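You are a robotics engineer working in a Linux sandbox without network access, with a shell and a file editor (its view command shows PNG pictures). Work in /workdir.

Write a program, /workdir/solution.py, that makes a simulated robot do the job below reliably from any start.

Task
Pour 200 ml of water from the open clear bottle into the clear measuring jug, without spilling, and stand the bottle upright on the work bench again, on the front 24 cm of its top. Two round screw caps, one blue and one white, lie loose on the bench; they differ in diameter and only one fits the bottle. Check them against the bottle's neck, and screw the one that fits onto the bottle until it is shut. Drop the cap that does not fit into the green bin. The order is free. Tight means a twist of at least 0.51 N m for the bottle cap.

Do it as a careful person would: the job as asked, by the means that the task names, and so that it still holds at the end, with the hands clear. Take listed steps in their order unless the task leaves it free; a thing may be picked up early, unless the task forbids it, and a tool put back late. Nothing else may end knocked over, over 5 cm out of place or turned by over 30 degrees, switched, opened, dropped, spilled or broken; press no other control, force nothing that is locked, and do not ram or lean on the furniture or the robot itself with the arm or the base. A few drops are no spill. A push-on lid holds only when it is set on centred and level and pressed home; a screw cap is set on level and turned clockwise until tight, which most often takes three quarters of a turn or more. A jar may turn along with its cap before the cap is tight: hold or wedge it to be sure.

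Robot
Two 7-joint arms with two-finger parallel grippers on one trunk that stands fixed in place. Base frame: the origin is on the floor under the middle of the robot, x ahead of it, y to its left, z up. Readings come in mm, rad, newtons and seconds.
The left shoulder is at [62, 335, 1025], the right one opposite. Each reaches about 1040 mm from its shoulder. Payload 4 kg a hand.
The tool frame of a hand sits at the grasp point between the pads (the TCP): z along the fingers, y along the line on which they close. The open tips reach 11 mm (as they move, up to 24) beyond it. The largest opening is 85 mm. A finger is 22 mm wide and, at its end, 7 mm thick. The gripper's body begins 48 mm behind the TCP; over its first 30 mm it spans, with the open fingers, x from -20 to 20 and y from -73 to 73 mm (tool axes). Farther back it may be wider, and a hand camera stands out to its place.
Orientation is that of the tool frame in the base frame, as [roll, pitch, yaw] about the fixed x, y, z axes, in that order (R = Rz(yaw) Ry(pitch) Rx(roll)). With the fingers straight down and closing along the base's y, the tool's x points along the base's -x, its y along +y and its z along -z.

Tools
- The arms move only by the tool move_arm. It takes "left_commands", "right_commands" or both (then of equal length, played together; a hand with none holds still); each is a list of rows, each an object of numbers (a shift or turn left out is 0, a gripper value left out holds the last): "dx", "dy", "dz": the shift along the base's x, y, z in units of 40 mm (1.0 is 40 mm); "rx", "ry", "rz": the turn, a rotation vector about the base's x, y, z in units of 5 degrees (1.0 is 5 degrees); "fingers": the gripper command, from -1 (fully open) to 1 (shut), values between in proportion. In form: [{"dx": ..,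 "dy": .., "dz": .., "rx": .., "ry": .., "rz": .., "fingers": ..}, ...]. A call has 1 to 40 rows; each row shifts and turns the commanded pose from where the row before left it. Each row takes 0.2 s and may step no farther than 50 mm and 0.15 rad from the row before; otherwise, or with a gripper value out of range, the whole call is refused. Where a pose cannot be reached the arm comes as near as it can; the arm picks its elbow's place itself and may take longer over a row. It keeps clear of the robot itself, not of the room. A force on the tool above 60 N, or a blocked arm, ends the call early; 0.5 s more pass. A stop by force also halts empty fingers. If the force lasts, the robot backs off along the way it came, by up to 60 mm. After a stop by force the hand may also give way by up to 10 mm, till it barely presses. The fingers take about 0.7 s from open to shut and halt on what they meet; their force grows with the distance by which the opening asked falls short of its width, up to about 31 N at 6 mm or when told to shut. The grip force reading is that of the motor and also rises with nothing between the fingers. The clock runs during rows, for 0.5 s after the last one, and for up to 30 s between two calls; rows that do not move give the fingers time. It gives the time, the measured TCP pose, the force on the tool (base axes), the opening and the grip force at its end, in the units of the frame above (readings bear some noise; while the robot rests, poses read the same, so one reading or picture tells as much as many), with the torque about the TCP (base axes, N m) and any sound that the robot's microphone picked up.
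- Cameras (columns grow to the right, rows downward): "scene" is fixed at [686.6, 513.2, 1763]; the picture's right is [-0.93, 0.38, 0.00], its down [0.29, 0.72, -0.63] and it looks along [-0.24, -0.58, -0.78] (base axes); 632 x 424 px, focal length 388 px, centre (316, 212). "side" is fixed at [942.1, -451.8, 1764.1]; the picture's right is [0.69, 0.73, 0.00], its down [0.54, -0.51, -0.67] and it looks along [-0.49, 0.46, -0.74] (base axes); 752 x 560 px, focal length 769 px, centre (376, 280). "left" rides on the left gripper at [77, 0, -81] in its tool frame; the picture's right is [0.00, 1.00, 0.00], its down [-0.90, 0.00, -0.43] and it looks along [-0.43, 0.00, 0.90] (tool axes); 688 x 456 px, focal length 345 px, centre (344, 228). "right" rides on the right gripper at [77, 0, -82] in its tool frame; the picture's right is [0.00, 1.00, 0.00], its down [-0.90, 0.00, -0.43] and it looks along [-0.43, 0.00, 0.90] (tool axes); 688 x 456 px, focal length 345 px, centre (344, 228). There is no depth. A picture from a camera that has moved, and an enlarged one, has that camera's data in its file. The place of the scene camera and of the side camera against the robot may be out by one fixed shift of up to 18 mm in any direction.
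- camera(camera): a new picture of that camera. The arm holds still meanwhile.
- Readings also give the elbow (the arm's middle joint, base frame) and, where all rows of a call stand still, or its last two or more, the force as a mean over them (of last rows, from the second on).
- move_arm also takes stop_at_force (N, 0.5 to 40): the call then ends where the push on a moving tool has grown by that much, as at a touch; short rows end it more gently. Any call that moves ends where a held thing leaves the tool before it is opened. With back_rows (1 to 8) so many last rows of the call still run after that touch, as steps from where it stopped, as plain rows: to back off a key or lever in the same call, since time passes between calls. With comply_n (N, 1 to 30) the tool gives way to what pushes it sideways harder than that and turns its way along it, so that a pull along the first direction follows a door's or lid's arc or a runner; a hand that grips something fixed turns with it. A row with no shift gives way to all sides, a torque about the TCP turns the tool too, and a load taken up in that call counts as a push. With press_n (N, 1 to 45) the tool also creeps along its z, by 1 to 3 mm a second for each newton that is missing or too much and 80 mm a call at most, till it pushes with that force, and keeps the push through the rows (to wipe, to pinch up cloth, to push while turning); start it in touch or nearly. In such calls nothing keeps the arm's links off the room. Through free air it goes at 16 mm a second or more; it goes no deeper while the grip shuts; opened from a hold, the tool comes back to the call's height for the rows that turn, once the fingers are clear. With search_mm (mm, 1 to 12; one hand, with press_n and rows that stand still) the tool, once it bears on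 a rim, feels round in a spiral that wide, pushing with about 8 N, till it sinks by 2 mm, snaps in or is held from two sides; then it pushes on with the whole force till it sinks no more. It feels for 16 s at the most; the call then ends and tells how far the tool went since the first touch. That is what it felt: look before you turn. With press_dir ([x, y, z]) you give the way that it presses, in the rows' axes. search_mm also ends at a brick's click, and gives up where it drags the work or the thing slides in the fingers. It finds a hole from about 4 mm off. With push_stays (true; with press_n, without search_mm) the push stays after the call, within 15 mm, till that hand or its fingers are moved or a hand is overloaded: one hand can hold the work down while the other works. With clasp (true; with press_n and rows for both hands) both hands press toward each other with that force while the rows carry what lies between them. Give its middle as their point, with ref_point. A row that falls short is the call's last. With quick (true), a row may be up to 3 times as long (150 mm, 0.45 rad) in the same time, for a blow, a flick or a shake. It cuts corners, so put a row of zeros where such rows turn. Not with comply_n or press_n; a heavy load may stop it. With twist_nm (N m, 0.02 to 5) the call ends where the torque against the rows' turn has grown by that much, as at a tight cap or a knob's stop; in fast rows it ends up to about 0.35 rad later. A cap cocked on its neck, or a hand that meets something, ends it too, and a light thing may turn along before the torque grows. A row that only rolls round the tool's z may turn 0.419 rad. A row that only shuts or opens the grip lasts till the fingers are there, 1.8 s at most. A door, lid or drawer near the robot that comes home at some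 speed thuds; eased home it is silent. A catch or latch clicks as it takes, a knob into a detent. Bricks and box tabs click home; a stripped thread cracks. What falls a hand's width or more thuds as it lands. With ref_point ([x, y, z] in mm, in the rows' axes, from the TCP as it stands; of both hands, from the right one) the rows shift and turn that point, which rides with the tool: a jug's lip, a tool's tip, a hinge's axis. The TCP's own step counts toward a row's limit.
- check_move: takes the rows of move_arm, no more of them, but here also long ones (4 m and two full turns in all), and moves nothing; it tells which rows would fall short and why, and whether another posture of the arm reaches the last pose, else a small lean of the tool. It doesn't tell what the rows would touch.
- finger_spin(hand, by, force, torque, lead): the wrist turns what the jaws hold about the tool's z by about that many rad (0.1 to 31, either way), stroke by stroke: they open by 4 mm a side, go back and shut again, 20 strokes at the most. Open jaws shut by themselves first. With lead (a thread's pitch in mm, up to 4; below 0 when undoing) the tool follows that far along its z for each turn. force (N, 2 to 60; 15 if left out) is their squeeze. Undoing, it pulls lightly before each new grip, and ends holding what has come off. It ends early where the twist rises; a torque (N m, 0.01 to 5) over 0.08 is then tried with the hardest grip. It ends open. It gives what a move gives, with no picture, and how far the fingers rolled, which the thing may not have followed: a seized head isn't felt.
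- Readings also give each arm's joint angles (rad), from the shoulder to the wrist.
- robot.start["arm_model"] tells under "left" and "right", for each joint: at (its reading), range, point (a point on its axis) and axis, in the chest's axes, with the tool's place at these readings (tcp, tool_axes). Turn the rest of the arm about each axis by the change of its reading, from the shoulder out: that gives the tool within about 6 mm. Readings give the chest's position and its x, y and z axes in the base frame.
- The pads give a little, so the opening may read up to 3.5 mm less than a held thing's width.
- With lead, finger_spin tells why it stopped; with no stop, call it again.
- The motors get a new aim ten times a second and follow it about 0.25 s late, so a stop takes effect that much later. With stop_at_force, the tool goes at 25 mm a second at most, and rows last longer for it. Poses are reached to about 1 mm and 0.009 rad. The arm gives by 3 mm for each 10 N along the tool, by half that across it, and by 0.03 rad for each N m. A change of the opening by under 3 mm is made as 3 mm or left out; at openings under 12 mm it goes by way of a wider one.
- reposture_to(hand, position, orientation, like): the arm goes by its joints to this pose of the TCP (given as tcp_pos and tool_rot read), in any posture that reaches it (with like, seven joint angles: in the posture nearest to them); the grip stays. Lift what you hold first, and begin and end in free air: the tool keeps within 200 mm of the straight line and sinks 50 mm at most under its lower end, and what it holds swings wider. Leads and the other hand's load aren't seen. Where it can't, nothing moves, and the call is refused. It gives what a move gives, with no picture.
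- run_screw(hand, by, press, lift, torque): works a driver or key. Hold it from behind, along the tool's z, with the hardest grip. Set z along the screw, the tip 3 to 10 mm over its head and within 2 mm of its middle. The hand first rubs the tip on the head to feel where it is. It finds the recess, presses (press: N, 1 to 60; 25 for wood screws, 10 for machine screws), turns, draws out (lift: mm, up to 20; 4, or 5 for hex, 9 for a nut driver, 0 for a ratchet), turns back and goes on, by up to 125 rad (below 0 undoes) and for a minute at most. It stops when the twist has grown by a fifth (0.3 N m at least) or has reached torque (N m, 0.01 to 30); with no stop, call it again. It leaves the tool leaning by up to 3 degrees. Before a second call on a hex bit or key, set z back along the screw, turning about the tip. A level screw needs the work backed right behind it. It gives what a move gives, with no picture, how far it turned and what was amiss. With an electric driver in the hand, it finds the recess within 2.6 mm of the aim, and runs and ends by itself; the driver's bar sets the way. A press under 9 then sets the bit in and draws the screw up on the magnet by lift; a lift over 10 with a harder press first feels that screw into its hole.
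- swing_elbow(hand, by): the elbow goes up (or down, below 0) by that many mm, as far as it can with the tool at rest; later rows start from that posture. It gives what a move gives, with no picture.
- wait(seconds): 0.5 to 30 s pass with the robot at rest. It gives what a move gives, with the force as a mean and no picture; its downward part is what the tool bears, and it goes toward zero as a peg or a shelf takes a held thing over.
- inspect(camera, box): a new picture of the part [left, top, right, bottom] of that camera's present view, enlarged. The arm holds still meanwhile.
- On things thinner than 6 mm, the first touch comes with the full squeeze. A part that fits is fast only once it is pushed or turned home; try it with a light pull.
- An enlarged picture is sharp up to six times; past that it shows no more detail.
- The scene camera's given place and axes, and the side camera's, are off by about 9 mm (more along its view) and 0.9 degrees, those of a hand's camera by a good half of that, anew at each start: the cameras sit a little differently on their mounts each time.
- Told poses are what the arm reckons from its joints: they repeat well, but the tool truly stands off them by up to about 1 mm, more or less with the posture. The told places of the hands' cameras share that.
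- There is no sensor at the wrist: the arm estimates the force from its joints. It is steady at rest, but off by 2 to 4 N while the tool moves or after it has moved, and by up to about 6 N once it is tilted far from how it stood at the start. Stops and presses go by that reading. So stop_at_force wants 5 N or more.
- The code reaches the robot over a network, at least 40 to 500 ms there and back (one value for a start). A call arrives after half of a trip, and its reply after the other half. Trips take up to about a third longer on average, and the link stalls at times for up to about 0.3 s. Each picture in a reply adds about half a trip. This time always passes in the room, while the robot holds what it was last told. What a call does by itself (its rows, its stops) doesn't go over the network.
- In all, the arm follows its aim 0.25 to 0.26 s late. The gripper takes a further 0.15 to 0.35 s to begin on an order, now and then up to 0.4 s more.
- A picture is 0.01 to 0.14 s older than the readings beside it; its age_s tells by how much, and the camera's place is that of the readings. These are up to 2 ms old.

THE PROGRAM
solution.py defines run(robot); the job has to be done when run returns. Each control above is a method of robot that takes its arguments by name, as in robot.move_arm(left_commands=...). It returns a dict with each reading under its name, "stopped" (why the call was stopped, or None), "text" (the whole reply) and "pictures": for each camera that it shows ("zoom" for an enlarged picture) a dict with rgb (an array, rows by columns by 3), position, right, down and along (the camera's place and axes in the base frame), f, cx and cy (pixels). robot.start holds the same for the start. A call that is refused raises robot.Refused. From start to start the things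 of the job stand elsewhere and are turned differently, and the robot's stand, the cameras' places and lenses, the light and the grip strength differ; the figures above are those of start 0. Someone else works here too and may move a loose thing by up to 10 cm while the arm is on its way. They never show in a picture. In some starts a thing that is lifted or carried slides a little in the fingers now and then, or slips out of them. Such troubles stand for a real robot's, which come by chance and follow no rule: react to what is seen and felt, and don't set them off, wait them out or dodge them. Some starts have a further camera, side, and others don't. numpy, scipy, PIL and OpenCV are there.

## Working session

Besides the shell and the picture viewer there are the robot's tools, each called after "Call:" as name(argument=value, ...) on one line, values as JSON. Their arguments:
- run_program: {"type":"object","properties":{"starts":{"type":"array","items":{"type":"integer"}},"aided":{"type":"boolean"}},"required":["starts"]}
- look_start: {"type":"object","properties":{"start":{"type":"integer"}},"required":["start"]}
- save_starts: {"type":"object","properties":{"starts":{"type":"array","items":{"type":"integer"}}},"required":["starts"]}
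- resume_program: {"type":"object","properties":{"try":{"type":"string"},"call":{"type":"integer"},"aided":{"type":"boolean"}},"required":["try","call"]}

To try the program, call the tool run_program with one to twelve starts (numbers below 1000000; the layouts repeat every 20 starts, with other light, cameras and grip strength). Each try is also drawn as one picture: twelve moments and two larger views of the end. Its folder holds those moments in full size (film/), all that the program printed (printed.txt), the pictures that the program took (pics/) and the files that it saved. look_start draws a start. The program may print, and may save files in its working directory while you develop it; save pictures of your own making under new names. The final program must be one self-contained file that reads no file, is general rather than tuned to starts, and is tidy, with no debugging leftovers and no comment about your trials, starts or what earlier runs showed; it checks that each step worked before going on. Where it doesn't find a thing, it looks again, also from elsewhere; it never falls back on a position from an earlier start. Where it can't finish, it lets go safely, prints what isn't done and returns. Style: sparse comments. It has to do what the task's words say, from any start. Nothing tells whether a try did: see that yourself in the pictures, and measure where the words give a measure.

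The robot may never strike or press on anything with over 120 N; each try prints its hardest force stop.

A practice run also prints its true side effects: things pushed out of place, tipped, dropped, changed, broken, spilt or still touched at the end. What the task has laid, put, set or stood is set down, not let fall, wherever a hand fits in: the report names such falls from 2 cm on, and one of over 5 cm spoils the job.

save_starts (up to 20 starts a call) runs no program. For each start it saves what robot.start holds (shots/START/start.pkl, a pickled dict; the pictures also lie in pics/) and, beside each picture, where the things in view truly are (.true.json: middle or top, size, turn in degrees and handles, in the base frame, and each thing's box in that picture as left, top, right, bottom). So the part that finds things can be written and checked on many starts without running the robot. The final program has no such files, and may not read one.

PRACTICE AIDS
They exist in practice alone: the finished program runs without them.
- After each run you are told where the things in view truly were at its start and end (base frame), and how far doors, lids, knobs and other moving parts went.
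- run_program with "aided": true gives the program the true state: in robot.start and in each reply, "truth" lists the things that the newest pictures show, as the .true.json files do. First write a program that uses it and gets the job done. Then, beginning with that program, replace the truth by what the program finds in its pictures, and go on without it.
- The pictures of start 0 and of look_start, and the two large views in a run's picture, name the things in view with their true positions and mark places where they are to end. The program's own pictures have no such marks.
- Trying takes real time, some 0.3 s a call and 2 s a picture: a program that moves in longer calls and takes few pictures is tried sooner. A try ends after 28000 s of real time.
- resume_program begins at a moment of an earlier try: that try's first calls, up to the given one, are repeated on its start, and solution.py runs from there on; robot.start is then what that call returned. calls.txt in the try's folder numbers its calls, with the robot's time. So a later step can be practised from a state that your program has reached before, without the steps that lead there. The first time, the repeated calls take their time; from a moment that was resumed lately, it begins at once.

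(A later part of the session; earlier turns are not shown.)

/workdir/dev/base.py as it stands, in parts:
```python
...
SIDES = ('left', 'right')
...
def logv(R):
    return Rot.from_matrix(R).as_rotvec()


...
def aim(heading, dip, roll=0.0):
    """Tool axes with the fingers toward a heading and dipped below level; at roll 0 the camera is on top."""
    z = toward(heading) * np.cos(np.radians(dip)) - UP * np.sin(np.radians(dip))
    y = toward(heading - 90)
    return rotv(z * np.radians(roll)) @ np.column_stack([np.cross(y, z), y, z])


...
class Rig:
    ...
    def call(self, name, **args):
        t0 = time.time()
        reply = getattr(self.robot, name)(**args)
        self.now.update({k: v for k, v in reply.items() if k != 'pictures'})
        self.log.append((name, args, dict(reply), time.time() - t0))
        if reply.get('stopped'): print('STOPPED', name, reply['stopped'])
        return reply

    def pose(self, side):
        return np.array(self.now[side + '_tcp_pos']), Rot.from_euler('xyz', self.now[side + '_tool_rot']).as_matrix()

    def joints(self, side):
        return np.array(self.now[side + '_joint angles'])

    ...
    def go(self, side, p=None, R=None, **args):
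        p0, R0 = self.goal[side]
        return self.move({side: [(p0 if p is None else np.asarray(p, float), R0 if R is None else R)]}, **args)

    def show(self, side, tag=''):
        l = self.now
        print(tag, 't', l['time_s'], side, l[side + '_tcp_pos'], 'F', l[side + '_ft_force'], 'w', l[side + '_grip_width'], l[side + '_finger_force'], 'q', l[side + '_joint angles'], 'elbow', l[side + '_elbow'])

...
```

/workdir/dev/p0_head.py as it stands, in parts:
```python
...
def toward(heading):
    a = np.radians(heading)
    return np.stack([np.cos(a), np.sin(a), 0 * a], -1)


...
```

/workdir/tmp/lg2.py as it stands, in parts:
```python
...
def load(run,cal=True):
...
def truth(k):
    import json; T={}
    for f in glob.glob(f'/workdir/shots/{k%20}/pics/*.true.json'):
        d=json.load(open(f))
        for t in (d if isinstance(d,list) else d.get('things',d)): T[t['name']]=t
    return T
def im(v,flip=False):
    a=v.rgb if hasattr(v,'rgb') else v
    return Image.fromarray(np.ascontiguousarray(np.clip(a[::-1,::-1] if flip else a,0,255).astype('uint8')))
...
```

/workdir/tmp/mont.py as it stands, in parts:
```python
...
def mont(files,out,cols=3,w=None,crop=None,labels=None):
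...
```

```bash
cd /workdir; cat dev/base.py dev/e3.py dev/e4.py dev/kin.py
```

```text
import time
import cv2
import numpy as np
from scipy.optimize import least_squares
from scipy.spatial.transform import Rotation as Rot

UP = np.array([0.0, 0.0, 1.0])
SIDES = ('left', 'right')


def unit(v):
    return v / np.linalg.norm(v)


def rotv(v):
    return Rot.from_rotvec(v).as_matrix()


def logv(R):
    return Rot.from_matrix(R).as_rotvec()


def toward(heading):
    return np.array([np.cos(np.radians(heading)), np.sin(np.radians(heading)), 0.0])


def aim(heading, dip, roll=0.0):
    """Tool axes with the fingers toward a heading and dipped below level; at roll 0 the camera is on top."""
    z = toward(heading) * np.cos(np.radians(dip)) - UP * np.sin(np.radians(dip))
    y = toward(heading - 90)
    return rotv(z * np.radians(roll)) @ np.column_stack([np.cross(y, z), y, z])


class View:
    """A picture with its camera."""

    def __init__(self, pic, tool=None):
        self.rgb = np.asarray(pic['rgb'])
        self.pos = np.array(pic['position'], float)
        self.axes = Rot.from_matrix(np.column_stack([pic['right'], pic['down'], pic['along']])).as_matrix()
        self.f, self.c = pic['f'], np.array([pic['cx'], pic['cy']]) - 0.5
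        self.told = self.pos, self.axes
        self.tool = tool

    def correct(self, fix):
        pos, axes = self.told
        self.pos, self.axes = pos + axes @ fix[:3], axes @ rotv(fix[3:])
        return self

    def project(self, P):
        q = (np.asarray(P, float) - self.pos) @ self.axes
        return self.c + self.f * q[..., :2] / np.maximum(q[..., 2:], 1e-3)

    def ray(self, uv):
        q = (np.asarray(uv, float) - self.c) / self.f
        return np.concatenate([q, np.ones_like(q[..., :1])], -1) @ self.axes.T

    def on_level(self, uv, z):
        d = self.ray(uv)
        return self.pos + d * (z - self.pos[2]) / d[..., 2:]


class Rig:
    def __init__(self, robot):
        self.robot = robot
        self.now = dict(robot.start)
        self.log = []
        self.goal = {s: self.pose(s) for s in SIDES}
        self.fix = {s: np.zeros(6) for s in SIDES}
        self.mount = {}
        for s in SIDES:
            pic = robot.start.get('pictures', {}).get(s) or self.call('camera', camera=s)['pictures'][s]
            view, (p, R) = View(pic), self.pose(s)
            self.mount[s] = R.T @ (view.pos - p), R.T @ view.axes

    def call(self, name, **args):
        t0 = time.time()
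        reply = getattr(self.robot, name)(**args)
        self.now.update({k: v for k, v in reply.items() if k != 'pictures'})
        self.log.append((name, args, dict(reply), time.time() - t0))
        if reply.get('stopped'): print('STOPPED', name, reply['stopped'])
        return reply

    def pose(self, side):
        return np.array(self.now[side + '_tcp_pos']), Rot.from_euler('xyz', self.now[side + '_tool_rot']).as_matrix()

    def joints(self, side):
        return np.array(self.now[side + '_joint angles'])

    def look(self, side, box=None):
        if box is None:
            pic = self.call('camera', camera=side)['pictures'][side]
        else:
            pic = self.call('inspect', camera=side, box=[int(round(v)) for v in box])['pictures']['zoom']
        return View(pic, self.pose(side)).correct(self.fix[side])

    def eye_pose(self, side, eye, target, top):
        """Tool pose that puts the hand camera at eye, looking at target, the picture's top toward top."""
        along = unit(np.asarray(target, float) - eye)
        down = -unit(top - along * (top @ along))
        offset, axes = self.mount[side]
        R = np.column_stack([np.cross(down, along), down, along]) @ axes.T
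        return eye - R @ offset, R

    def steps(self, side, path, mm, rad):
        p0, R0 = self.goal[side]
        out = []
        for p, R in path:
            d, w = p - p0, logv(R @ R0.T)
            out.append((d, w, max(1, int(np.ceil(max(np.linalg.norm(d) / mm, np.linalg.norm(w) / rad))))))
            p0, R0 = p, R
        return out

    def move(self, paths, mm=45, rad=0.14, fingers=None, **args):
        """Runs each hand along its list of poses; two hands' lists are played together."""
        legs = {s: self.steps(s, path, mm, rad) for s, path in paths.items()}
        counts = np.max([[n for _, _, n in leg] for leg in legs.values()], 0)
        rows = {}
        for s, leg in legs.items():
            rows[s] = []
            for (d, w, _), n in zip(leg, counts):
                row = dict(zip(('dx', 'dy', 'dz', 'rx', 'ry', 'rz'), (np.r_[d / 40, np.degrees(w) / 5] / n).tolist()))
                if fingers is not None:
                    row['fingers'] = fingers
                rows[s] += [row] * n
        for i in range(0, counts.sum(), 40):
            reply = self.call('move_arm', **{s + '_commands': r[i:i + 40] for s, r in rows.items()}, **args)
            if reply['stopped']:
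                break
        for s, path in paths.items():
            (p, R), (pm, Rm) = path[-1], self.pose(s)
            off = np.linalg.norm(p - pm) > 4 or np.linalg.norm(logv(R @ Rm.T)) > 0.03
            if off: print('OFF', s, p - pm, logv(R @ Rm.T))
            self.goal[s] = (pm, Rm) if off or reply['stopped'] else (p, R)
        return reply

    def go(self, side, p=None, R=None, **args):
        p0, R0 = self.goal[side]
        return self.move({side: [(p0 if p is None else np.asarray(p, float), R0 if R is None else R)]}, **args)

    def show(self, side, tag=''):
        l = self.now
        print(tag, 't', l['time_s'], side, l[side + '_tcp_pos'], 'F', l[side + '_ft_force'], 'w', l[side + '_grip_width'], l[side + '_finger_force'], 'q', l[side + '_joint angles'], 'elbow', l[side + '_elbow'])

    def save(self):
        import pickle
        pickle.dump((self.robot.start, self.log), open('log.pkl', 'wb'))
        print('real', {n: round(sum(e[3] for e in self.log if e[0] == n), 1) for n in {e[0] for e in self.log}})
np.set_printoptions(precision=2, suppress=True, linewidth=200)
SURVEY = {
    'right': [((430, -220, 1200), (0, 85, 180)), ((540, -220, 1200), (15, 75, -90)),
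              ((620, -200, 1200), (10, 76, 0)), ((510, -330, 1170), (20, 80, 90))],
    'left': [((440, 100, 1200), (-15, 85, 180)), ((540, 150, 1200), (-15, 75, 90)),
             ((620, 110, 1200), (-10, 76, 0)), ((510, 200, 1170), (-20, 80, -90))]}
BENCH = 880.0
def box_points(lo, hi, n=3):
    return np.stack(np.meshgrid(*[np.linspace(a, b, n) for a, b in zip(lo, hi)]), -1).reshape(-1, 3)
def tube_points(zs, rs, n=16):
    a = np.linspace(0, 2 * np.pi, n, endpoint=False)
    return np.concatenate([np.column_stack([r * np.cos(a), r * np.sin(a), np.full(n, z)]) for z, r in zip(zs, rs)])
HAND = np.concatenate([box_points((-11, -50, -20), (11, 50, 20)), box_points((-20, -73, -78), (20, 73, -35)),
                       tube_points(np.arange(-260, -70, 30), [48] * 7), box_points((55, -22, -110), (100, 22, -70)),
                       box_points((-70, -22, -140), (-40, 22, -90))])
zs = np.arange(0, 199, 9.0)
BOTTLE = tube_points(zs, np.interp(zs, [0, 133, 177, 198], [36, 36, 20, 19]))
def around(view, P, pad=6):
    uv = view.project(P); lo, hi = uv.min(0) - pad, uv.max(0) + pad
    return np.r_[np.maximum(lo, 0), np.minimum(hi, [688, 456])]
def run(robot):
    rig = Rig(robot)
    tr = {t['name']: t for t in robot.start['truth']}
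    def upd():
        tr.update({t['name']: t for t in rig.now.get('truth', [])})
        return np.r_[tr['water bottle']['centre'][:2], BENCH], np.r_[tr['measuring jug']['centre'][:2], BENCH]
    def tag(t): rig.log.append(('tag', {'tag': t}, dict(rig.now), 0))
    def grip(s, f): rig.call('move_arm', **{s + '_commands': [{'fingers': f}]})
    def side_view(t, h, dist, z, dip=43):
        R = aim(h, dip, 180); eye = t + z * UP - dist * toward(h)
        return eye - R @ rig.mount['right'][0], R
    try:
        for k in range(4):
            rig.move({s: [(np.array(SURVEY[s][k][0], float), aim(*SURVEY[s][k][1]))] for s in SIDES})
            for s in SIDES: tag('survey'); rig.look(s)
        b, j = upd()
        rig.go('right', *side_view(b, 60, 290, 200, 55)); rig.show('right')
        tag('bottle_r'); v = rig.look('right'); rig.look('right', around(v, b + BOTTLE))
        p, R = side_view(j, 50, 265, 95)
        rig.move({'right': [(p + 130 * UP, R), (p, R)]}); rig.show('right')
        tag('jug_r'); vj = rig.look('right')
        R = aim(-62, 10); G = 100
        pre = b + G * UP - 150 * R[:, 2]
        rig.call('reposture_to', hand='left', position=(pre + 170 * UP).tolist(), orientation=Rot.from_matrix(R).as_euler('xyz').tolist(), like=[0.1, 0.3, 0.1, 2.0, 1.4, -1.2, -0.7])
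        rig.goal['left'] = rig.pose('left'); rig.show('left')
        rig.go('left', pre, R); rig.show('left')
        tag('bottle_l'); v = rig.look('left'); b, j = upd(); rig.look('left', around(v, b + BOTTLE))
        rig.go('left', b + G * UP - 70 * R[:, 2], R, mm=25)
        tag('bottle_near'); rig.look('left'); b, j = upd()
        rig.go('left', b + G * UP, R, mm=20); grip('left', 1); rig.show('left')
        tag('held'); rig.look('left')
        H = -30; u = toward(H - 90); R1 = aim(H, 10); lip = (198 - G) * UP + 18 * u
        pts = np.concatenate([BOTTLE - G * UP, HAND @ R1.T]) - lip
        def pose(t):
            T = rotv(toward(H) * np.radians(t)); P = pts @ T.T - 27 * u
            floor = np.where(r < 108, 145 + 12, 105)
            return j - 27 * u + max((floor - P[:, 2]).max(), 170) * UP - T @ lip, T @ R1
        print('lip heights', [(t, round((pose(t)[0] + rotv(toward(H) * np.radians(t)) @ lip)[2] - 1025)) for t in (0, 30, 50, 66, 74, 80, 86, 90)])
        rig.go('left', b + (G + 170) * UP, R, mm=25)
        rig.move({'left': [pose(t) for t in (0, 15, 30, 45, 56)]}, mm=25, rad=0.08); rig.move({'left': [pose(t) for t in (62, 68)]}, mm=20, rad=0.04); rig.show('left')
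        tag('jug_r2'); vj = rig.look('right'); _, j2 = upd(); print('jug', j, j2)
        box = around(vj, j + tube_points([0, 55], [52, 55]))
        tag('jug0'); rig.look('right', box)
        t = 68.0; got = 0
        while t < 88 and got < 150:
            t += 1.5
            rig.go('left', *pose(t), rad=0.014); tag(f'tilt {t}')
            fs = [rig.call('wait', seconds=0.7)['left_mean force'][2] for _ in range(4 if t > 71 else 2)]
            got += 102 * (fs[-1] - fs[0]) * 1.2
            print(t, rig.now['time_s'], fs, round(got))
            if t > 71: rig.look('right', box)
        tag('pouring'); rig.look('right'); rig.look('left')
        rig.move({'left': [pose(t - 6), pose(t - 14)]}, rad=0.05); rig.move({'left': [pose(t) for t in (56, 45, 30, 15, 0)]}, mm=25, rad=0.08)
        tag('jug1'); rig.look('right', box)
        rig.go('left', b + (G + 170) * UP, R, mm=30); rig.go('left', b + (G + 12) * UP, R, mm=30); rig.go('left', b + (G - 3) * UP, R, stop_at_force=6); rig.show('left')
        grip('left', -1); rig.go('left', pre, R, mm=25)
        tag('bottle_l_after'); v = rig.look('left'); rig.look('left', around(v, b + BOTTLE))
        tag('jug2'); rig.look('right', box); rig.look('right')
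        rig.go('right', *side_view(j, 50, 265, 50, 30)); rig.show('right')
        tag('jug_low'); v = rig.look('right'); rig.look('right', around(v, j + tube_points([0, 55], [52, 55])))
        rig.go('left', pre + 200 * toward(100) + 100 * UP, R)
        rig.go('right', rig.goal['right'][0] + 170 * UP)
        rig.go('right', *side_view(b, 60, 290, 200, 55))
        tag('bottle_r_after'); v = rig.look('right'); rig.look('right', around(v, b + BOTTLE))
    finally:
        rig.save()
SURVEY = {
    'right': [((430, -220, 1200), (0, 85, 180)), ((540, -220, 1200), (15, 75, -90)),
              ((620, -200, 1200), (10, 76, 0)), ((510, -330, 1170), (20, 80, 90))],
    'left': [((440, 100, 1200), (-15, 85, 180)), ((540, 150, 1200), (-15, 75, 90)),
             ((620, 110, 1200), (-10, 76, 0)), ((510, 200, 1170), (-20, 80, -90))]}
BENCH = 880.0
def box_points(lo, hi, n=3):
    return np.stack(np.meshgrid(*[np.linspace(a, b, n) for a, b in zip(lo, hi)]), -1).reshape(-1, 3)
def tube_points(zs, rs, n=16):
    a = np.linspace(0, 2 * np.pi, n, endpoint=False)
    return np.concatenate([np.column_stack([r * np.cos(a), r * np.sin(a), np.full(n, z)]) for z, r in zip(zs, rs)])
HAND = np.concatenate([box_points((-11, -50, -20), (11, 50, 20)), box_points((-20, -73, -78), (20, 73, -35)),
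                       tube_points(np.arange(-260, -70, 30), [48] * 7), box_points((55, -22, -110), (100, 22, -70)),
                       box_points((-70, -22, -140), (-40, 22, -90))])
zs = np.arange(0, 199, 9.0)
BOTTLE = tube_points(zs, np.interp(zs, [0, 133, 177, 198], [36, 36, 20, 19]))
def around(view, P, pad=6):
    uv = view.project(P); lo, hi = uv.min(0) - pad, uv.max(0) + pad
    return np.r_[np.maximum(lo, 0), np.minimum(hi, [688, 456])]

def run(robot):
    rig = Rig(robot)
    tr = {t['name']: t for t in robot.start['truth']}
    def at(n):
        tr.update({t['name']: t for t in rig.now.get('truth', [])})
        return np.r_[tr[n]['centre'][:2], BENCH]
    def tag(t): rig.log.append(('tag', {'tag': t}, dict(rig.now), 0))
    def grip(s, f): rig.call('move_arm', **{s + '_commands': [{'fingers': f}]})
    def rest(): return rig.call('wait', seconds=0.5)
    def shot(t, s): rest(); tag(t); return rig.look(s)
    def repost(s, p, R, like):
        rig.call('reposture_to', hand=s, position=p.tolist(), orientation=Rot.from_matrix(R).as_euler('xyz').tolist(), like=like)
        rig.goal[s] = rig.pose(s); rig.go(s, p, R); rig.show(s, 'repost')
    def pick(n, R):
        c = at(n)
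        rig.go('left', np.r_[c[:2], 1130], R); rig.go('left', c + 130 * UP); shot('over ' + n, 'left'); c = at(n)
        rig.go('left', c + 60 * UP, mm=25); shot('near ' + n, 'left'); c = at(n)
        rig.go('left', c + 25.5 * UP, mm=15); shot('at ' + n, 'left'); grip('left', 1); rig.show('left', 'gripped'); shot('gripped ' + n, 'left')
        rig.go('left', c + 130 * UP, mm=25); shot('lifted ' + n, 'left')
    try:
        for k in range(4):
            rig.move({s: [(np.array(SURVEY[s][k][0], float), aim(*SURVEY[s][k][1]))] for s in SIDES}); rest()
            for s in SIDES: tag('survey'); rig.look(s)
        R = aim(90, 35, 180); eye = np.array([420, -230, 1200.])
        rig.move({'right': [(eye - R @ rig.mount['right'][0], R)], 'left': [(np.array([420, 150, 1080.]), aim(0, 90, -90))]})
        shot('hand', 'right'); rig.go('left', R=aim(0, 90, 0)); shot('hand', 'right')
        rig.go('right', np.array([430, -300, 1200.]))
        pick('canister cap', aim(0, 90, 90) if at('water bottle')[0] < 575 else aim(0, 90, 0))
        t = at('passed bin'); Rb = aim((tr['passed bin']['yaw'] + 180) % 180 - 90, 90, 0)
        rig.go('left', np.r_[rig.goal['left'][0][:2], 1120], mm=30); rig.go('left', np.r_[t[:2], 1080], Rb); shot('over bin', 'left')
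        rig.go('left', t + 42 * UP, mm=25); rig.show('left', 'in bin'); grip('left', -0.45); rig.go('left', t + 140 * UP, mm=30); grip('left', -1); shot('dropped', 'left')
        rig.go('left', np.array([480, 220, 1150.]), aim(0, 90, 0))
        b = at('water bottle'); R = aim(35, 15); G = 85
        pre = b + G * UP - 130 * R[:, 2]
        repost('right', pre + 200 * UP, R, [0.4, 0.4, -0.3, 2.2, -0.1, -1.3, 0.1])
        rig.go('right', pre, R, mm=30); shot('bottle_r', 'right'); b = at('water bottle')
        rig.go('right', b + G * UP, mm=20); grip('right', 1); rig.show('right', 'holds'); shot('held_r', 'right')
        S = np.r_[at('bottle cap')[:2] + [30, -130], BENCH]
        rig.move({'right': [(b + (G + 10) * UP, R), (S + (G + 10) * UP, R), (S + G * UP, R)]}, mm=10); rest(); grip('right', -1); grip('right', 1); rig.show('right', 'holds')
        pick('bottle cap', aim(-90, 90, 180))
        rig.go('left', np.r_[rig.goal['left'][0][:2], 1125], mm=30); rig.go('left', np.r_[S[:2], 1125], aim(0, 90, 180), mm=30)
        shot('over neck', 'left'); shot('over neck', 'right'); S = at('water bottle'); print(tr['water bottle'], tr['bottle cap'])
        rig.go('left', np.r_[S[:2], 1108], mm=10); shot('near neck', 'left')
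        r = rig.go('left', np.r_[S[:2], 1085], mm=3, stop_at_force=8); rig.show('left', 'touch'); shot('touch', 'left'); print(at('bottle cap'), tr['bottle cap'])
        r = rig.call('move_arm', left_commands=[{}] * 3, press_n=8); print(r['text'][:200]); rig.show('left', 'pressed')
        for k in range(3):
            r = rig.call('finger_spin', hand='left', by=9, force=25, torque=0.7, lead=3); print(r['text'])
            shot('spun', 'left'); shot('spun', 'right'); at('bottle cap'); print(tr['bottle cap'], tr['water bottle'])
            if k: break
        rig.goal['left'] = rig.pose('left'); grip('left', -1); rig.go('left', rig.goal['left'][0] + 50 * UP); grip('right', -1); shot('end', 'left')
        rig.go('right', rig.goal['right'][0] - 130 * R[:, 2]); shot('end', 'right')
    finally:
        rig.save()
import numpy as np
from scipy.spatial.transform import Rotation as Rot

def rotv(v):
    v = np.asarray(v, float)
    a = np.linalg.norm(v)
    if a < 1e-12:
        return np.eye(3)
    x, y, z = v / a
    K = np.array([[0, -z, y], [z, 0, -x], [-y, x, 0]])
    return np.eye(3) + np.sin(a) * K + (1 - np.cos(a)) * K @ K

def logv(R):
    return Rot.from_matrix(R).as_rotvec()

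def aim(heading, dip, roll=0.0):
    """Tool axes: fingers toward heading, dipped below level (degrees), camera on top at roll 0."""
    h, d = np.radians([heading, dip])
    z = np.array([np.cos(h) * np.cos(d), np.sin(h) * np.cos(d), -np.sin(d)])
    y = np.array([np.sin(h), -np.cos(h), 0.0])
    return rotv(z * np.radians(roll)) @ np.column_stack([np.cross(y, z), y, z])

class Kin:
    def __init__(self, start, side):
        m = start['arm_model'][side]
        C = np.array(start['chest axes'], float).T
        c = np.array(start['chest position'], float)
        self.at = np.array(m['at']); self.lo, self.hi = np.array(m['range']).T
        self.pt = np.array(m['point']) @ C.T + c
        self.ax = np.array(m['axis']) @ C.T
        self.ax /= np.linalg.norm(self.ax, axis=1)[:, None]
        self.tcp = C @ m['tcp'] + c
        self.R = Rot.from_matrix(C @ np.array(m['tool_axes']).T).as_matrix()
    def fk(self, q):
        R, t = np.eye(3), np.zeros(3)
        pts, axs = [], []
        for p, a, d in zip(self.pt, self.ax, q - self.at):
            pts.append(R @ p + t); axs.append(R @ a)
            J = rotv(a * d)
            t = t + R @ (p - J @ p); R = R @ J
        return R @ self.tcp + t, R @ self.R, np.array(pts), np.array(axs)
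    def ik(self, p, R, q0, iters=80, margin=0.08):
        q = np.array(q0, float)
        for _ in range(iters):
            pc, Rc, pts, axs = self.fk(q)
            e = np.r_[(p - pc) / 300, logv(R @ Rc.T)]
            if np.abs(e).max() < 1e-3:
                return q, True
            J = np.vstack([np.cross(axs, pc - pts).T / 300, axs.T])
            for _ in range(3):
                dq = J.T @ np.linalg.solve(J @ J.T + 0.003 * np.eye(6), e)
                bad = ((q >= self.hi - margin) & (dq > 0)) | ((q <= self.lo + margin) & (dq < 0))
                if not bad.any(): break
                J[:, bad] = 0
            q = np.clip(q + dq * min(1, 0.3 / max(np.abs(dq).max(), 1e-9)), self.lo + margin, self.hi - margin)
        return q, False
```

```bash
cd /workdir; cat tmp/mont.py; python3 - <<'E'
import pickle,json,glob
s=pickle.load(open('shots/0/start.pkl','rb'))
print(s.keys()); print(s['arm_model']['left'])
exec(open('tmp/lg2.py').read())
for k in range(20):
    T=truth(k)
    f=lambda n:(' '.join('%4.0f'%x for x in T[n]['centre'][:2]) if n in T else '   ?    ?')
    j=T['measuring jug']; ax=np.array(j['centre'][:2])-14.5*toward(j['yaw'])[:2]
    print(k,'bottle',f('water bottle'),'blue',f('bottle cap'),'white',f('canister cap'),'jug',ax.round(),round(j['yaw']),'bin',f('passed bin'),round(T['passed bin']['yaw']) if 'passed bin' in T else '')
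T=truth(0)
for n,t in T.items(): print(t)
E
```

```text
import sys
from PIL import Image, ImageDraw
def mont(files,out,cols=3,w=None,crop=None,labels=None):
    ims=[Image.open(f).convert('RGB') if isinstance(f,str) else f for f in files]
    if crop: ims=[i.crop(crop) for i in ims]
    if w: ims=[i.resize((w,int(i.height*w/i.width)),Image.LANCZOS) for i in ims]
    W=max(i.width for i in ims);H=max(i.height for i in ims)
    rows=(len(ims)+cols-1)//cols
    M=Image.new('RGB',(W*cols,H*rows))
    d=ImageDraw.Draw(M)
    for k,i in enumerate(ims):
        M.paste(i,((k%cols)*W,(k//cols)*H))
        t=labels[k] if labels else (files[k][-30:] if isinstance(files[k],str) else str(k))
        d.text(((k%cols)*W+3,(k//cols)*H+3),t,fill=(255,0,0))
    M.save(out)
if __name__=='__main__':
    mont(sys.argv[4:],sys.argv[1],int(sys.argv[2]),int(sys.argv[3]) or None)
dict_keys(['stopped', 'text', 'time_s', 'left_tcp_pos', 'left_tool_rot', 'left_ft_force', 'left_ft_torque', 'left_grip_width', 'left_finger_force', 'left_joint angles', 'left_elbow', 'right_tcp_pos', 'right_tool_rot', 'right_ft_force', 'right_ft_torque', 'right_grip_width', 'right_finger_force', 'right_joint angles', 'right_elbow', 'chest position', 'chest axes', 'pictures', 'arm_model'])
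{'at': [0.47647, 0.09861, -0.09931, 1.14389, 0.01012, 1.90066, 2.57104], 'range': [[-3.05433, 3.05433], [-2.19911, 2.19911], [-3.05433, 3.05433], [0.03491, 2.53073], [-3.05433, 3.05433], [-2.04204, 2.04204], [-3.05433, 3.05433]], 'point': [[60.0, 330.0, -128.4], [62.5, 334.8, 0.0], [83.8, 330.9, 209.4], [98.7, 316.1, 418.8], [261.1, 204.0, 486.1], [345.3, 149.6, 520.4], [345.1, 149.5, 352.9]], 'axis': [[0.0, 0.0, -1.0], [0.4587, 0.8886, 0.0], [0.0874, -0.0451, 0.9951], [0.544, 0.839, -0.0097], [0.7958, -0.5123, 0.3229], [0.5413, 0.8408, -0.0001], [-0.0009, 0.0005, -1.0]], 'slides': [False, False, False, False, False, False, False], 'tcp': [344.9, 149.6, 210.9], 'tool_axes': [[-1.0, 0.0014, 0.0009], [0.0014, 1.0, 0.0005], [-0.0009, 0.0005, -1.0]]}
0 bottle  589   -1 blue  480  120 white  480  -80 jug [ 586. -265.] -86 bin  657  162 44
1 bottle  642  -76 blue  530   70 white  530 -130 jug [ 628. -327.] 165 bin  780  150 180
2 bottle  585   54 blue  480  120 white  480  -80 jug [ 544. -216.] 11 bin  730  200 180
3 bottle  492   12 blue  480  120 white  480  -80 jug [ 533. -256.] 63 bin  680  139 -153
4 bottle  569  -88 blue  480  120 white  480  -80 jug [ 577. -288.] -74 bin  693  186 176
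5 bottle  600   -8 blue  480  170 white  480  -30 jug [ 588. -242.] 88 bin  731  215 -150
6 bottle  584  -74 blue  480  120 white  480  -80 jug [ 560. -277.] 95 bin  703  172 35
7 bottle  603   61 blue  480  120 white  480  -80 jug [ 560. -200.] 180 bin  730  200 180
8 bottle  557  -32 blue  480   70 white  480 -130 jug [ 573. -312.] 61 bin  691  106 79
9 bottle  621  -65 blue  530  120 white  530  -80 jug [ 592. -279.] 171 bin  684  149 -86
10 bottle  524 -120 blue  430   70 white  430 -130 jug [ 524. -291.] -149 bin  649  117 -147
11 bottle  564  -97 blue  480   70 white  480 -130 jug [ 572. -404.] 131 bin  730  150 180
12 bottle  597    1 blue  480  170 white  480  -30 jug [ 572. -239.] 133 bin  646  215 -101
13 bottle  536   73 blue  430  170 white  430  -30 jug [ 505. -197.] 25 bin  680  250 180
14 bottle  584  -20 blue  480  120 white  480  -80 jug [ 567. -336.] 123 bin  667  168 47
15 bottle  571  -32 blue  480  170 white  480  -30 jug [ 584. -239.] 119 bin  654  204 -159
16 bottle  566  -26 blue  480  120 white  480  -80 jug [ 580. -291.] -159 bin  786  170 177
17 bottle  546  -45 blue  480   70 white  480 -130 jug [ 548. -338.] -13 bin  633  107 21
18 bottle  561   -7 blue  480  170 white  480  -30 jug [ 543. -261.] -10 bin  674  174 32
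19 bottle  577  -38 blue  480  120 white  480  -80 jug [ 561. -282.] 35 bin  670  182 -92
{'name': 'water bottle', 'centre': [589.0, -1.0, 979.0], 'size': [72.0, 72.0, 198.0], 'yaw': 41.0, 'tilt': 0, 'foot_top_z': [880.0, 1078.0], 'box': [180, 276, 263, 420]}
{'name': 'measuring jug', 'centre': [587.0, -279.0, 952.0], 'size': [173.0, 120.0, 145.0], 'yaw': -86.0, 'tilt': 0, 'foot_top_z': [880.0, 1025.0], 'handles': [[593.0, -359.0, 960.0]], 'box': [0, 268, 102, 405]}
{'name': 'bench front edge', 'top': [500.0, -100.0, 880.0], 'size': [230.0, 2000.0], 'yaw': 180.0}
{'name': 'canister cap', 'centre': [480.0, -80.0, 888.0], 'size': [48.0, 48.0, 16.0], 'yaw': 180.0, 'tilt': 0, 'foot_top_z': [880.0, 896.0], 'box': [151, 217, 191, 252]}
{'name': 'passed bin', 'centre': [657.0, 162.0, 910.0], 'size': [160.0, 115.0, 60.0], 'yaw': 44.0, 'tilt': 0, 'foot_top_z': [880.0, 940.0], 'box': [282, 280, 407, 397]}
{'name': 'bottle cap', 'centre': [480.0, 120.0, 888.0], 'size': [42.0, 42.0, 16.0], 'yaw': 180.0, 'tilt': 0, 'foot_top_z': [880.0, 896.0], 'box': [299, 217, 330, 248]}
```

View /workdir/start0/pics/000_side.png

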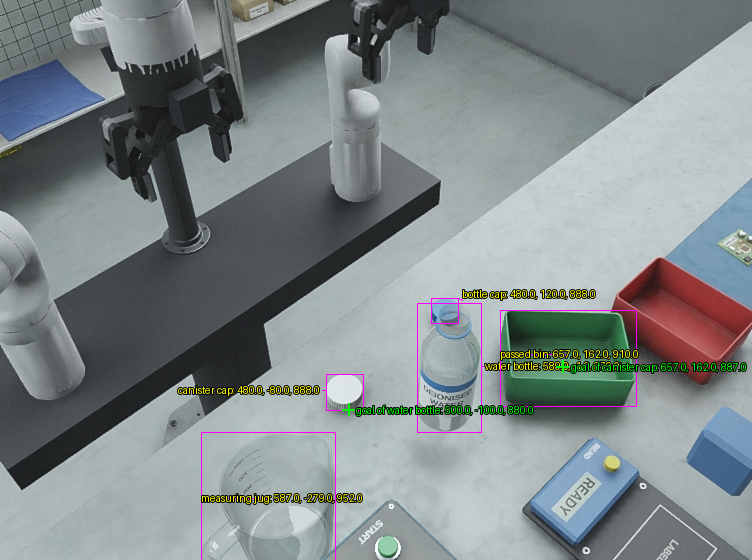

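```bash
cd /workdir; python3 - <<'E'
exec(open('tmp/lg2.py').read())
s,l,o=load('005_start4')
mont([im(v) for v in o['start']+o['survey'][:8]]+[im(s['pictures']['scene']['rgb'])],'tmp/m1.png',4,480)
print(o['fix'])
for k in range(20):
    T=truth(k); print(k,T.get('bench front edge'))
E
```

```text
{'left': array([-4.59,  0.53, -5.6 ,  0.  , -0.01, -0.01]), 'right': array([-6.13,  3.52, -8.6 , -0.  ,  0.  , -0.  ])}
0 {'name': 'bench front edge', 'top': [500.0, -100.0, 880.0], 'size': [230.0, 2000.0], 'yaw': 180.0}
1 {'name': 'bench front edge', 'top': [550.0, -150.0, 880.0], 'size': [230.0, 2000.0], 'yaw': 180.0}
2 {'name': 'bench front edge', 'top': [500.0, -100.0, 880.0], 'size': [230.0, 2000.0], 'yaw': 180.0}
3 {'name': 'bench front edge', 'top': [500.0, -100.0, 880.0], 'size': [230.0, 2000.0], 'yaw': 180.0}
4 {'name': 'bench front edge', 'top': [500.0, -100.0, 880.0], 'size': [230.0, 2000.0], 'yaw': 180.0}
5 {'name': 'bench front edge', 'top': [500.0, -50.0, 880.0], 'size': [230.0, 2000.0], 'yaw': 180.0}
6 {'name': 'bench front edge', 'top': [500.0, -100.0, 880.0], 'size': [230.0, 2000.0], 'yaw': 180.0}
7 {'name': 'bench front edge', 'top': [500.0, -100.0, 880.0], 'size': [230.0, 2000.0], 'yaw': 180.0}
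8 {'name': 'bench front edge', 'top': [500.0, -150.0, 880.0], 'size': [230.0, 2000.0], 'yaw': 180.0}
9 {'name': 'bench front edge', 'top': [550.0, -100.0, 880.0], 'size': [230.0, 2000.0], 'yaw': 180.0}
10 {'name': 'bench front edge', 'top': [450.0, -150.0, 880.0], 'size': [230.0, 2000.0], 'yaw': -180.0}
11 {'name': 'bench front edge', 'top': [500.0, -150.0, 880.0], 'size': [230.0, 2000.0], 'yaw': 180.0}
12 {'name': 'bench front edge', 'top': [500.0, -50.0, 880.0], 'size': [230.0, 2000.0], 'yaw': 180.0}
13 {'name': 'bench front edge', 'top': [450.0, -50.0, 880.0], 'size': [230.0, 2000.0], 'yaw': 180.0}
14 {'name': 'bench front edge', 'top': [500.0, -100.0, 880.0], 'size': [230.0, 2000.0], 'yaw': 180.0}
15 {'name': 'bench front edge', 'top': [500.0, -50.0, 880.0], 'size': [230.0, 2000.0], 'yaw': 180.0}
16 {'name': 'bench front edge', 'top': [500.0, -100.0, 880.0], 'size': [230.0, 2000.0], 'yaw': 180.0}
17 {'name': 'bench front edge', 'top': [500.0, -150.0, 880.0], 'size': [230.0, 2000.0], 'yaw': 180.0}
18 {'name': 'bench front edge', 'top': [500.0, -50.0, 880.0], 'size': [230.0, 2000.0], 'yaw': 180.0}
19 {'name': 'bench front edge', 'top': [500.0, -100.0, 880.0], 'size': [230.0, 2000.0], 'yaw': 180.0}
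```

View /workdir/tmp/m1.png

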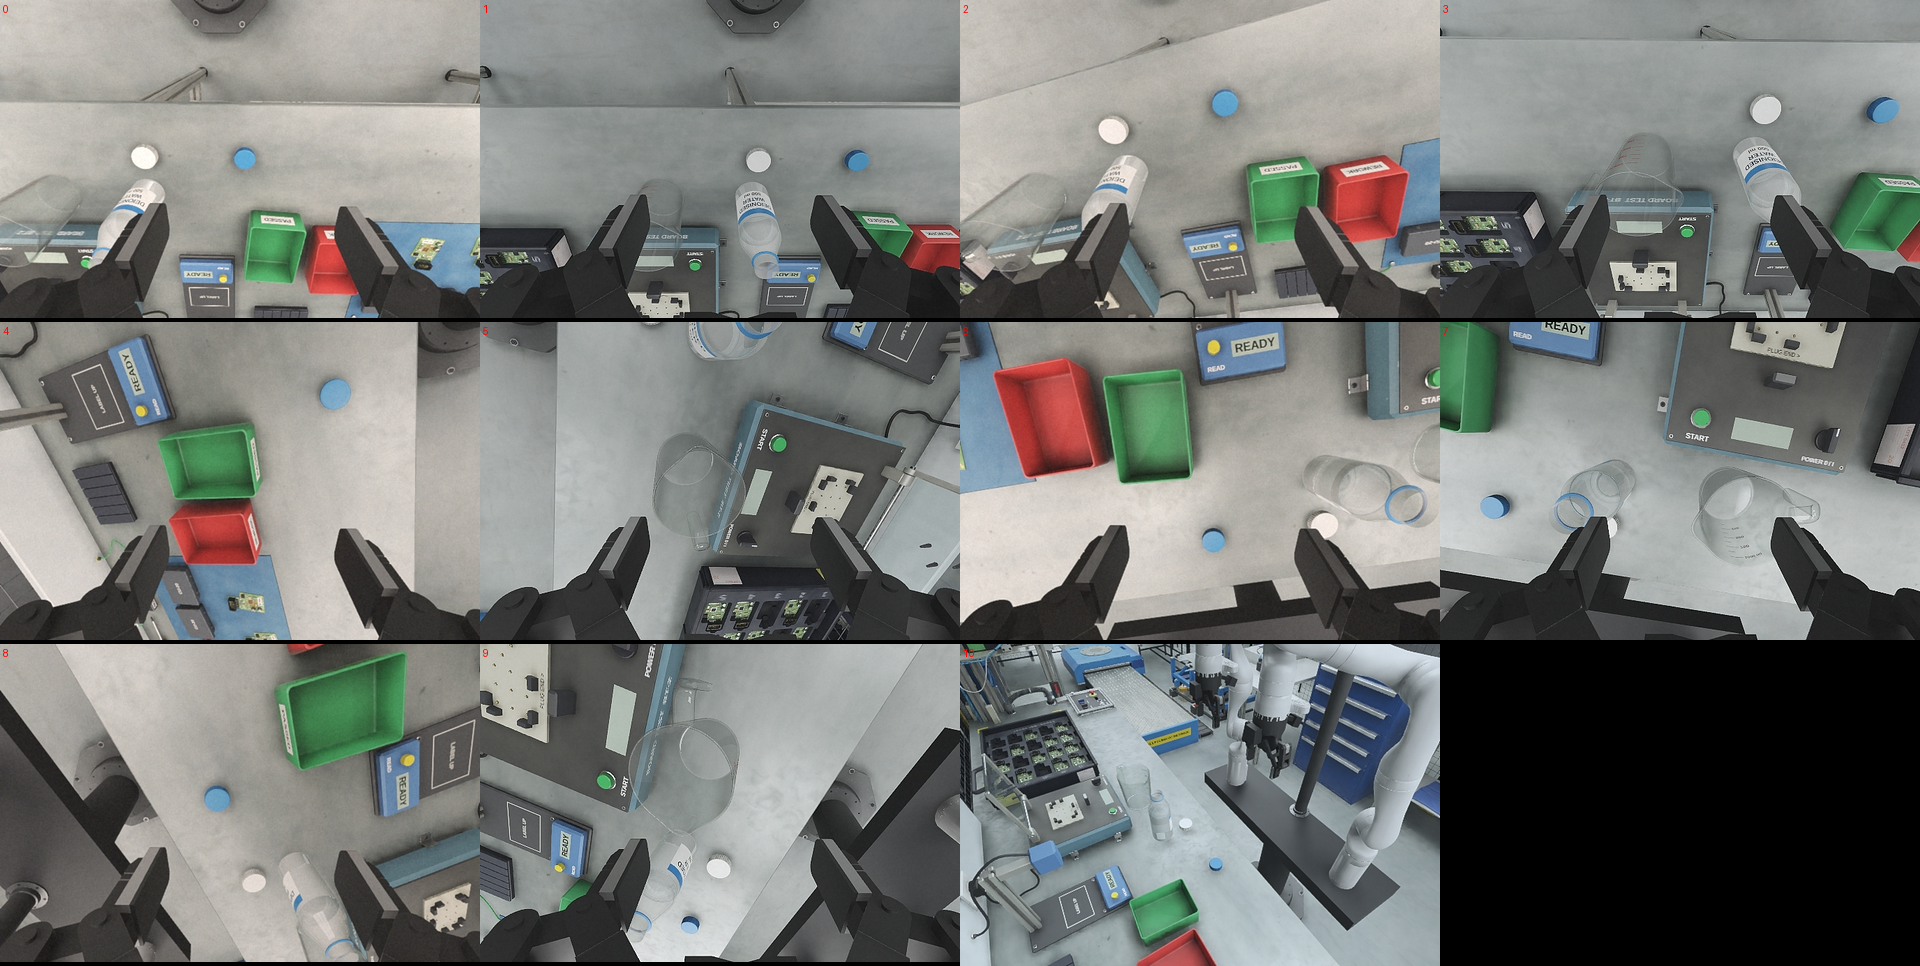

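```bash
cd /workdir; grep -l check_move runs/*/calls.txt dev/*.py; grep -h -A3 -i "check_move" runs/00[23]*/printed.txt | head -20; cat runs/002_start0/printed.txt | head -30 | cut -c1-400; python3 - <<'E'
exec(open('tmp/lg2.py').read())
s,l,o=load('005_start2',cal=False)
last=None
for n,a,r,dt in l[:60]:
    T={t['name']:t for t in r.get('truth',[])}
    if n!='tag': print(n,r.get('time_s'),r.get('left_tcp_pos'),r.get('right_tcp_pos'),T.get('measuring jug',{}).get('centre'),T.get('measuring jug',{}).get('yaw'), list(r.get('pictures',{})))
E
grep -h "lip heights" runs/005_start0/printed.txt
```

```text
[{'name': 'water bottle', 'centre': [589.0, -1.0, 979.0], 'size': [72.0, 72.0, 198.0], 'yaw': 41.0, 'tilt': 0, 'foot_top_z': [880.0, 1078.0]}, {'name': 'measuring jug', 'centre': [587.0, -279.0, 952.0], 'size': [173.0, 120.0, 145.0], 'yaw': -86.0, 'tilt': 0, 'foot_top_z': [880.0, 1025.0], 'handles': [[593.0, -359.0, 960.0]]}, {'name': 'bench front edge', 'top': [500.0, -100.0, 880.0], 'size': [230
time_s: 2.3
left_tcp_pos: [344.8, 149.5, 1235.8]
left_tool_rot: [-3.142, 0.0, 3.14]
left_ft_force: [-0.1, 0.0, -0.1]
left_ft_torque: [0.01, -0.04, 0.06]
left_grip_width: 85.2
left_finger_force: 0.1
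left_joint angles: [0.476, 0.098, -0.099, 1.143, 0.01, 1.901, 2.571]
left_elbow: [99.3, 315.9, 1443.9]
right_tcp_pos: [425.5, -95.4, 1068.1]
right_tool_rot: [-3.136, 0.694, -2.613]
right_ft_force: [0.7, -1.5, 0.4]
right_ft_torque: [-0.04, 0.47, 0.19]
right_grip_width: 85.2
right_finger_force: 0.0
right_joint angles: [0.539, -0.108, -0.059, 2.131, 0.106, 0.429, 2.986]
right_elbow: [23.1, -357.9, 1442.9]
right joints allow a turn about the tool's z of: [6.283, -0.175]
chest position: [-0.1, -0.0, 1024.7]
chest axes: [[1.0, 0.0, 0.0], [0.0, 1.0, 0.0], [0.0, 0.0, 1.0]]
dict_keys(['stopped', 'text', 'time_s', 'left_tcp_pos', 'left_tool_rot', 'left_ft_force', 'left_ft_torque', 'left_grip_width', 'left_finger_force', 'left_joint angles', 'left_elbow', 'right_tcp_pos', 'right_tool_rot', 'right_ft_force', 'right_ft_torque', 'right_grip_width', 'right_finger_force', 'right_joint angles', 'right_elbow', "right joints allow a turn about the tool's z of", 'chest position
 t 2.3 right [425.5, -95.4, 1068.1] [-3.136, 0.694, -2.613] F [0.7, -1.5, 0.4] T [-0.04, 0.47, 0.19] w 85.2 0.0 q [0.539, -0.108, -0.059, 2.131, 0.106, 0.429, 2.986]
taken dict_keys(['stopped', 'text', 'taken', 'truth', 'pictures'])
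1.52 times; it has an f, cx and cy of its own {'position': array([ 329.1, -151.2, 1080.2]), 'right': array([-0.5 ,  0.87, -0.  ]), 'down': array([0.36, 0.21, 0.91]), 'along': array([ 0.79,  0.45, -0.42]), 'f': 524.1, 'cx': 344.0, 'cy': 152.0, 'age_s': 0.014} (456, 688, 3)
 t 6.9 right [460.9, -405.9, 1026.8] [3.132, 0.702, -2.363] F [1.5, 0.1, 1.5] T [-0.3, 0.68, 0.11] w 85.2 0.0 q [1.824, -1.503, 0.749, 1.99, 1.141, 1.566, 3.061]
time_s: 19.1
left_tcp_pos: [526.6, 107.9, 1219.1]
left_tool_rot: [-3.124, -1.309, -1.065]
left_ft_force: [0.9, 2.0, 1.6]
move_arm 1.9 [439.9, 100.4, 1200.1] [429.3, -219.4, 1199.8] [558.0, -213.0, 952.0] 11.0 []
camera None None None [558.0, -213.0, 952.0] 11.0 ['left']
camera None None None [558.0, -213.0, 952.0] 11.0 ['right']
move_arm 6.2 [539.7, 150.1, 1199.4] [540.5, -220.2, 1200.1] [558.0, -213.0, 952.0] 11.0 []
camera None None None [558.0, -213.0, 952.0] 11.0 ['left']
camera None None None [558.0, -213.0, 952.0] 11.0 ['right']
move_arm 9.5 [620.0, 110.2, 1200.7] [620.6, -199.8, 1199.6] [558.0, -213.0, 952.0] 11.0 []
camera None None None [558.0, -213.0, 952.0] 11.0 ['left']
camera None None None [558.0, -213.0, 952.0] 11.0 ['right']
move_arm 12.6 [510.1, 201.3, 1170.4] [510.5, -329.4, 1170.0] [558.0, -213.0, 952.0] 11.0 []
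camera None None None [558.0, -213.0, 952.0] 11.0 ['left']
camera None None None [558.0, -213.0, 952.0] 11.0 ['right']
move_arm 15.4 [510.3, 201.1, 1170.4] [494.2, -102.2, 1057.6] [474.0, -162.0, 952.0] 11.0 []
camera None None None [474.0, -162.0, 952.0] 11.0 ['right']
inspect None None None [474.0, -162.0, 952.0] 11.0 ['zoom']
move_arm 18.3 [510.3, 201.2, 1170.5] [459.2, -330.2, 975.8] [474.0, -162.0, 952.0] 11.0 []
camera None None None [474.0, -162.0, 952.0] 11.0 ['right']
reposture_to 28.4 [515.9, 185.0, 1176.1] [459.3, -330.0, 976.1] [474.0, -162.0, 952.0] 11.0 []
move_arm 29.9 [515.4, 183.8, 1005.8] [459.3, -330.1, 976.1] [474.0, -162.0, 952.0] 11.0 []
camera None None None [474.0, -162.0, 952.0] 11.0 ['left']
inspect None None None [474.0, -162.0, 952.0] 11.0 ['zoom']
move_arm 31.6 [552.6, 114.2, 991.8] [459.3, -330.0, 976.2] [474.0, -162.0, 952.0] 11.0 []
camera None None None [474.0, -162.0, 952.0] 11.0 ['left']
move_arm 33.2 [585.0, 53.4, 980.1] [459.3, -330.1, 976.2] [474.0, -162.0, 952.0] 11.0 []
move_arm 35.6 [584.8, 53.7, 979.7] [459.3, -330.0, 976.1] [474.0, -162.0, 952.0] 11.0 []
camera None None None [474.0, -162.0, 952.0] 11.0 ['left']
move_arm 37.9 [584.5, 53.9, 1151.1] [459.3, -330.0, 976.0] [474.0, -162.0, 952.0] 11.0 []
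move_arm 44.6 [532.5, -58.8, 1104.7] [459.3, -330.0, 976.1] [474.0, -162.0, 952.0] 11.0 []
move_arm 46.4 [535.3, -54.1, 1102.2] [459.4, -330.0, 976.0] [474.0, -162.0, 952.0] 11.0 []
camera None None None [474.0, -162.0, 952.0] 11.0 ['right']
inspect None None None [474.0, -162.0, 952.0] 11.0 ['zoom']
move_arm 47.7 [535.0, -53.0, 1103.6] [459.3, -330.0, 976.0] [474.0, -162.0, 952.0] 11.0 []
wait 49.0 [535.0, -53.0, 1103.5] [459.3, -330.0, 976.0] [474.0, -162.0, 952.0] 11.0 []
wait 50.4 [535.0, -52.9, 1103.5] [459.3, -330.0, 976.0] [474.0, -162.0, 952.0] 11.0 []
move_arm 51.4 [535.3, -52.9, 1103.8] [459.3, -330.0, 976.1] [474.0, -162.0, 952.0] 11.0 []
wait 52.7 [535.2, -52.9, 1104.1] [459.3, -330.0, 976.1] [474.0, -162.0, 952.0] 11.0 []
wait 54.0 [535.2, -52.9, 1104.0] [459.3, -330.0, 976.0] [474.0, -162.0, 952.0] 11.0 []
move_arm 55.0 [535.5, -52.8, 1104.7] [459.3, -330.0, 976.0] [474.0, -162.0, 952.0] 11.0 []
wait 56.3 [535.5, -52.8, 1104.6] [459.3, -330.0, 976.1] [474.0, -162.0, 952.0] 11.0 []
wait 57.7 [535.5, -52.7, 1104.6] [459.3, -330.0, 976.0] [474.0, -162.0, 952.0] 11.0 []
wait 59.0 [535.5, -52.8, 1104.6] [459.3, -330.0, 976.0] [474.0, -162.0, 952.0] 11.0 []
wait 60.4 [535.5, -52.8, 1104.6] [459.3, -330.0, 976.0] [474.0, -162.0, 952.0] 11.0 []
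lip heights [(0, 210), (30, 185), (50, 126), (66, 100), (74, 90), (80, 79), (86, 72), (90, 67)]
```

```bash
cd /workdir; cat > dev/e5.py <<'E'
np.set_printoptions(precision=2, suppress=True, linewidth=200)
def run(robot):
    rig = Rig(robot)
    def short(r): return {k: v for k, v in r.items() if k not in ('truth','pictures')}
    def repost(s, p, R, like):
        r=rig.call('reposture_to', hand=s, position=list(p), orientation=Rot.from_matrix(R).as_euler('xyz').tolist(), like=like)
        rig.goal[s] = rig.pose(s); print(rig.goal[s][0]-p, logv(R@rig.goal[s][1].T)); rig.show(s, 'repost')
    print(short(robot.check_move(left_commands=[{'dx': 2}])))
    print(short(robot.check_move(left_commands=[{'dx': 2},{'dx': 12}])))
    print(short(robot.check_move(left_commands=[{'rz': -20}])))
    print(short(robot.check_move(left_commands=[{'rz': 50}])))
    print(short(robot.check_move(left_commands=[{'dy': -7}])))
    print(short(robot.wait(seconds=0.5))['time_s'])
    qs={s:rig.joints(s).tolist() for s in SIDES}; ps={s:rig.pose(s) for s in SIDES}
    rig.go('right',np.array([430,-330,1200.]))
    repost('left',np.array([480,200,1190.]),aim(-75,10),[0.1, 0.3, 0.1, 2.0, 1.4, -1.2, -0.7])
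    repost('left',np.array([430,280,1200.]),aim(0,90,180),qs['left'])
    repost('right',np.array([450,-100,1190.]),aim(70,15),[0.4,0.4,-0.3,2.2,-0.1,-1.3,0.1])
    repost('right',np.array([430,-300,1200.]),aim(0,90,180),qs['right'])
E
cat dev/base.py dev/e5.py > solution.py
```

```text
(no output)
```

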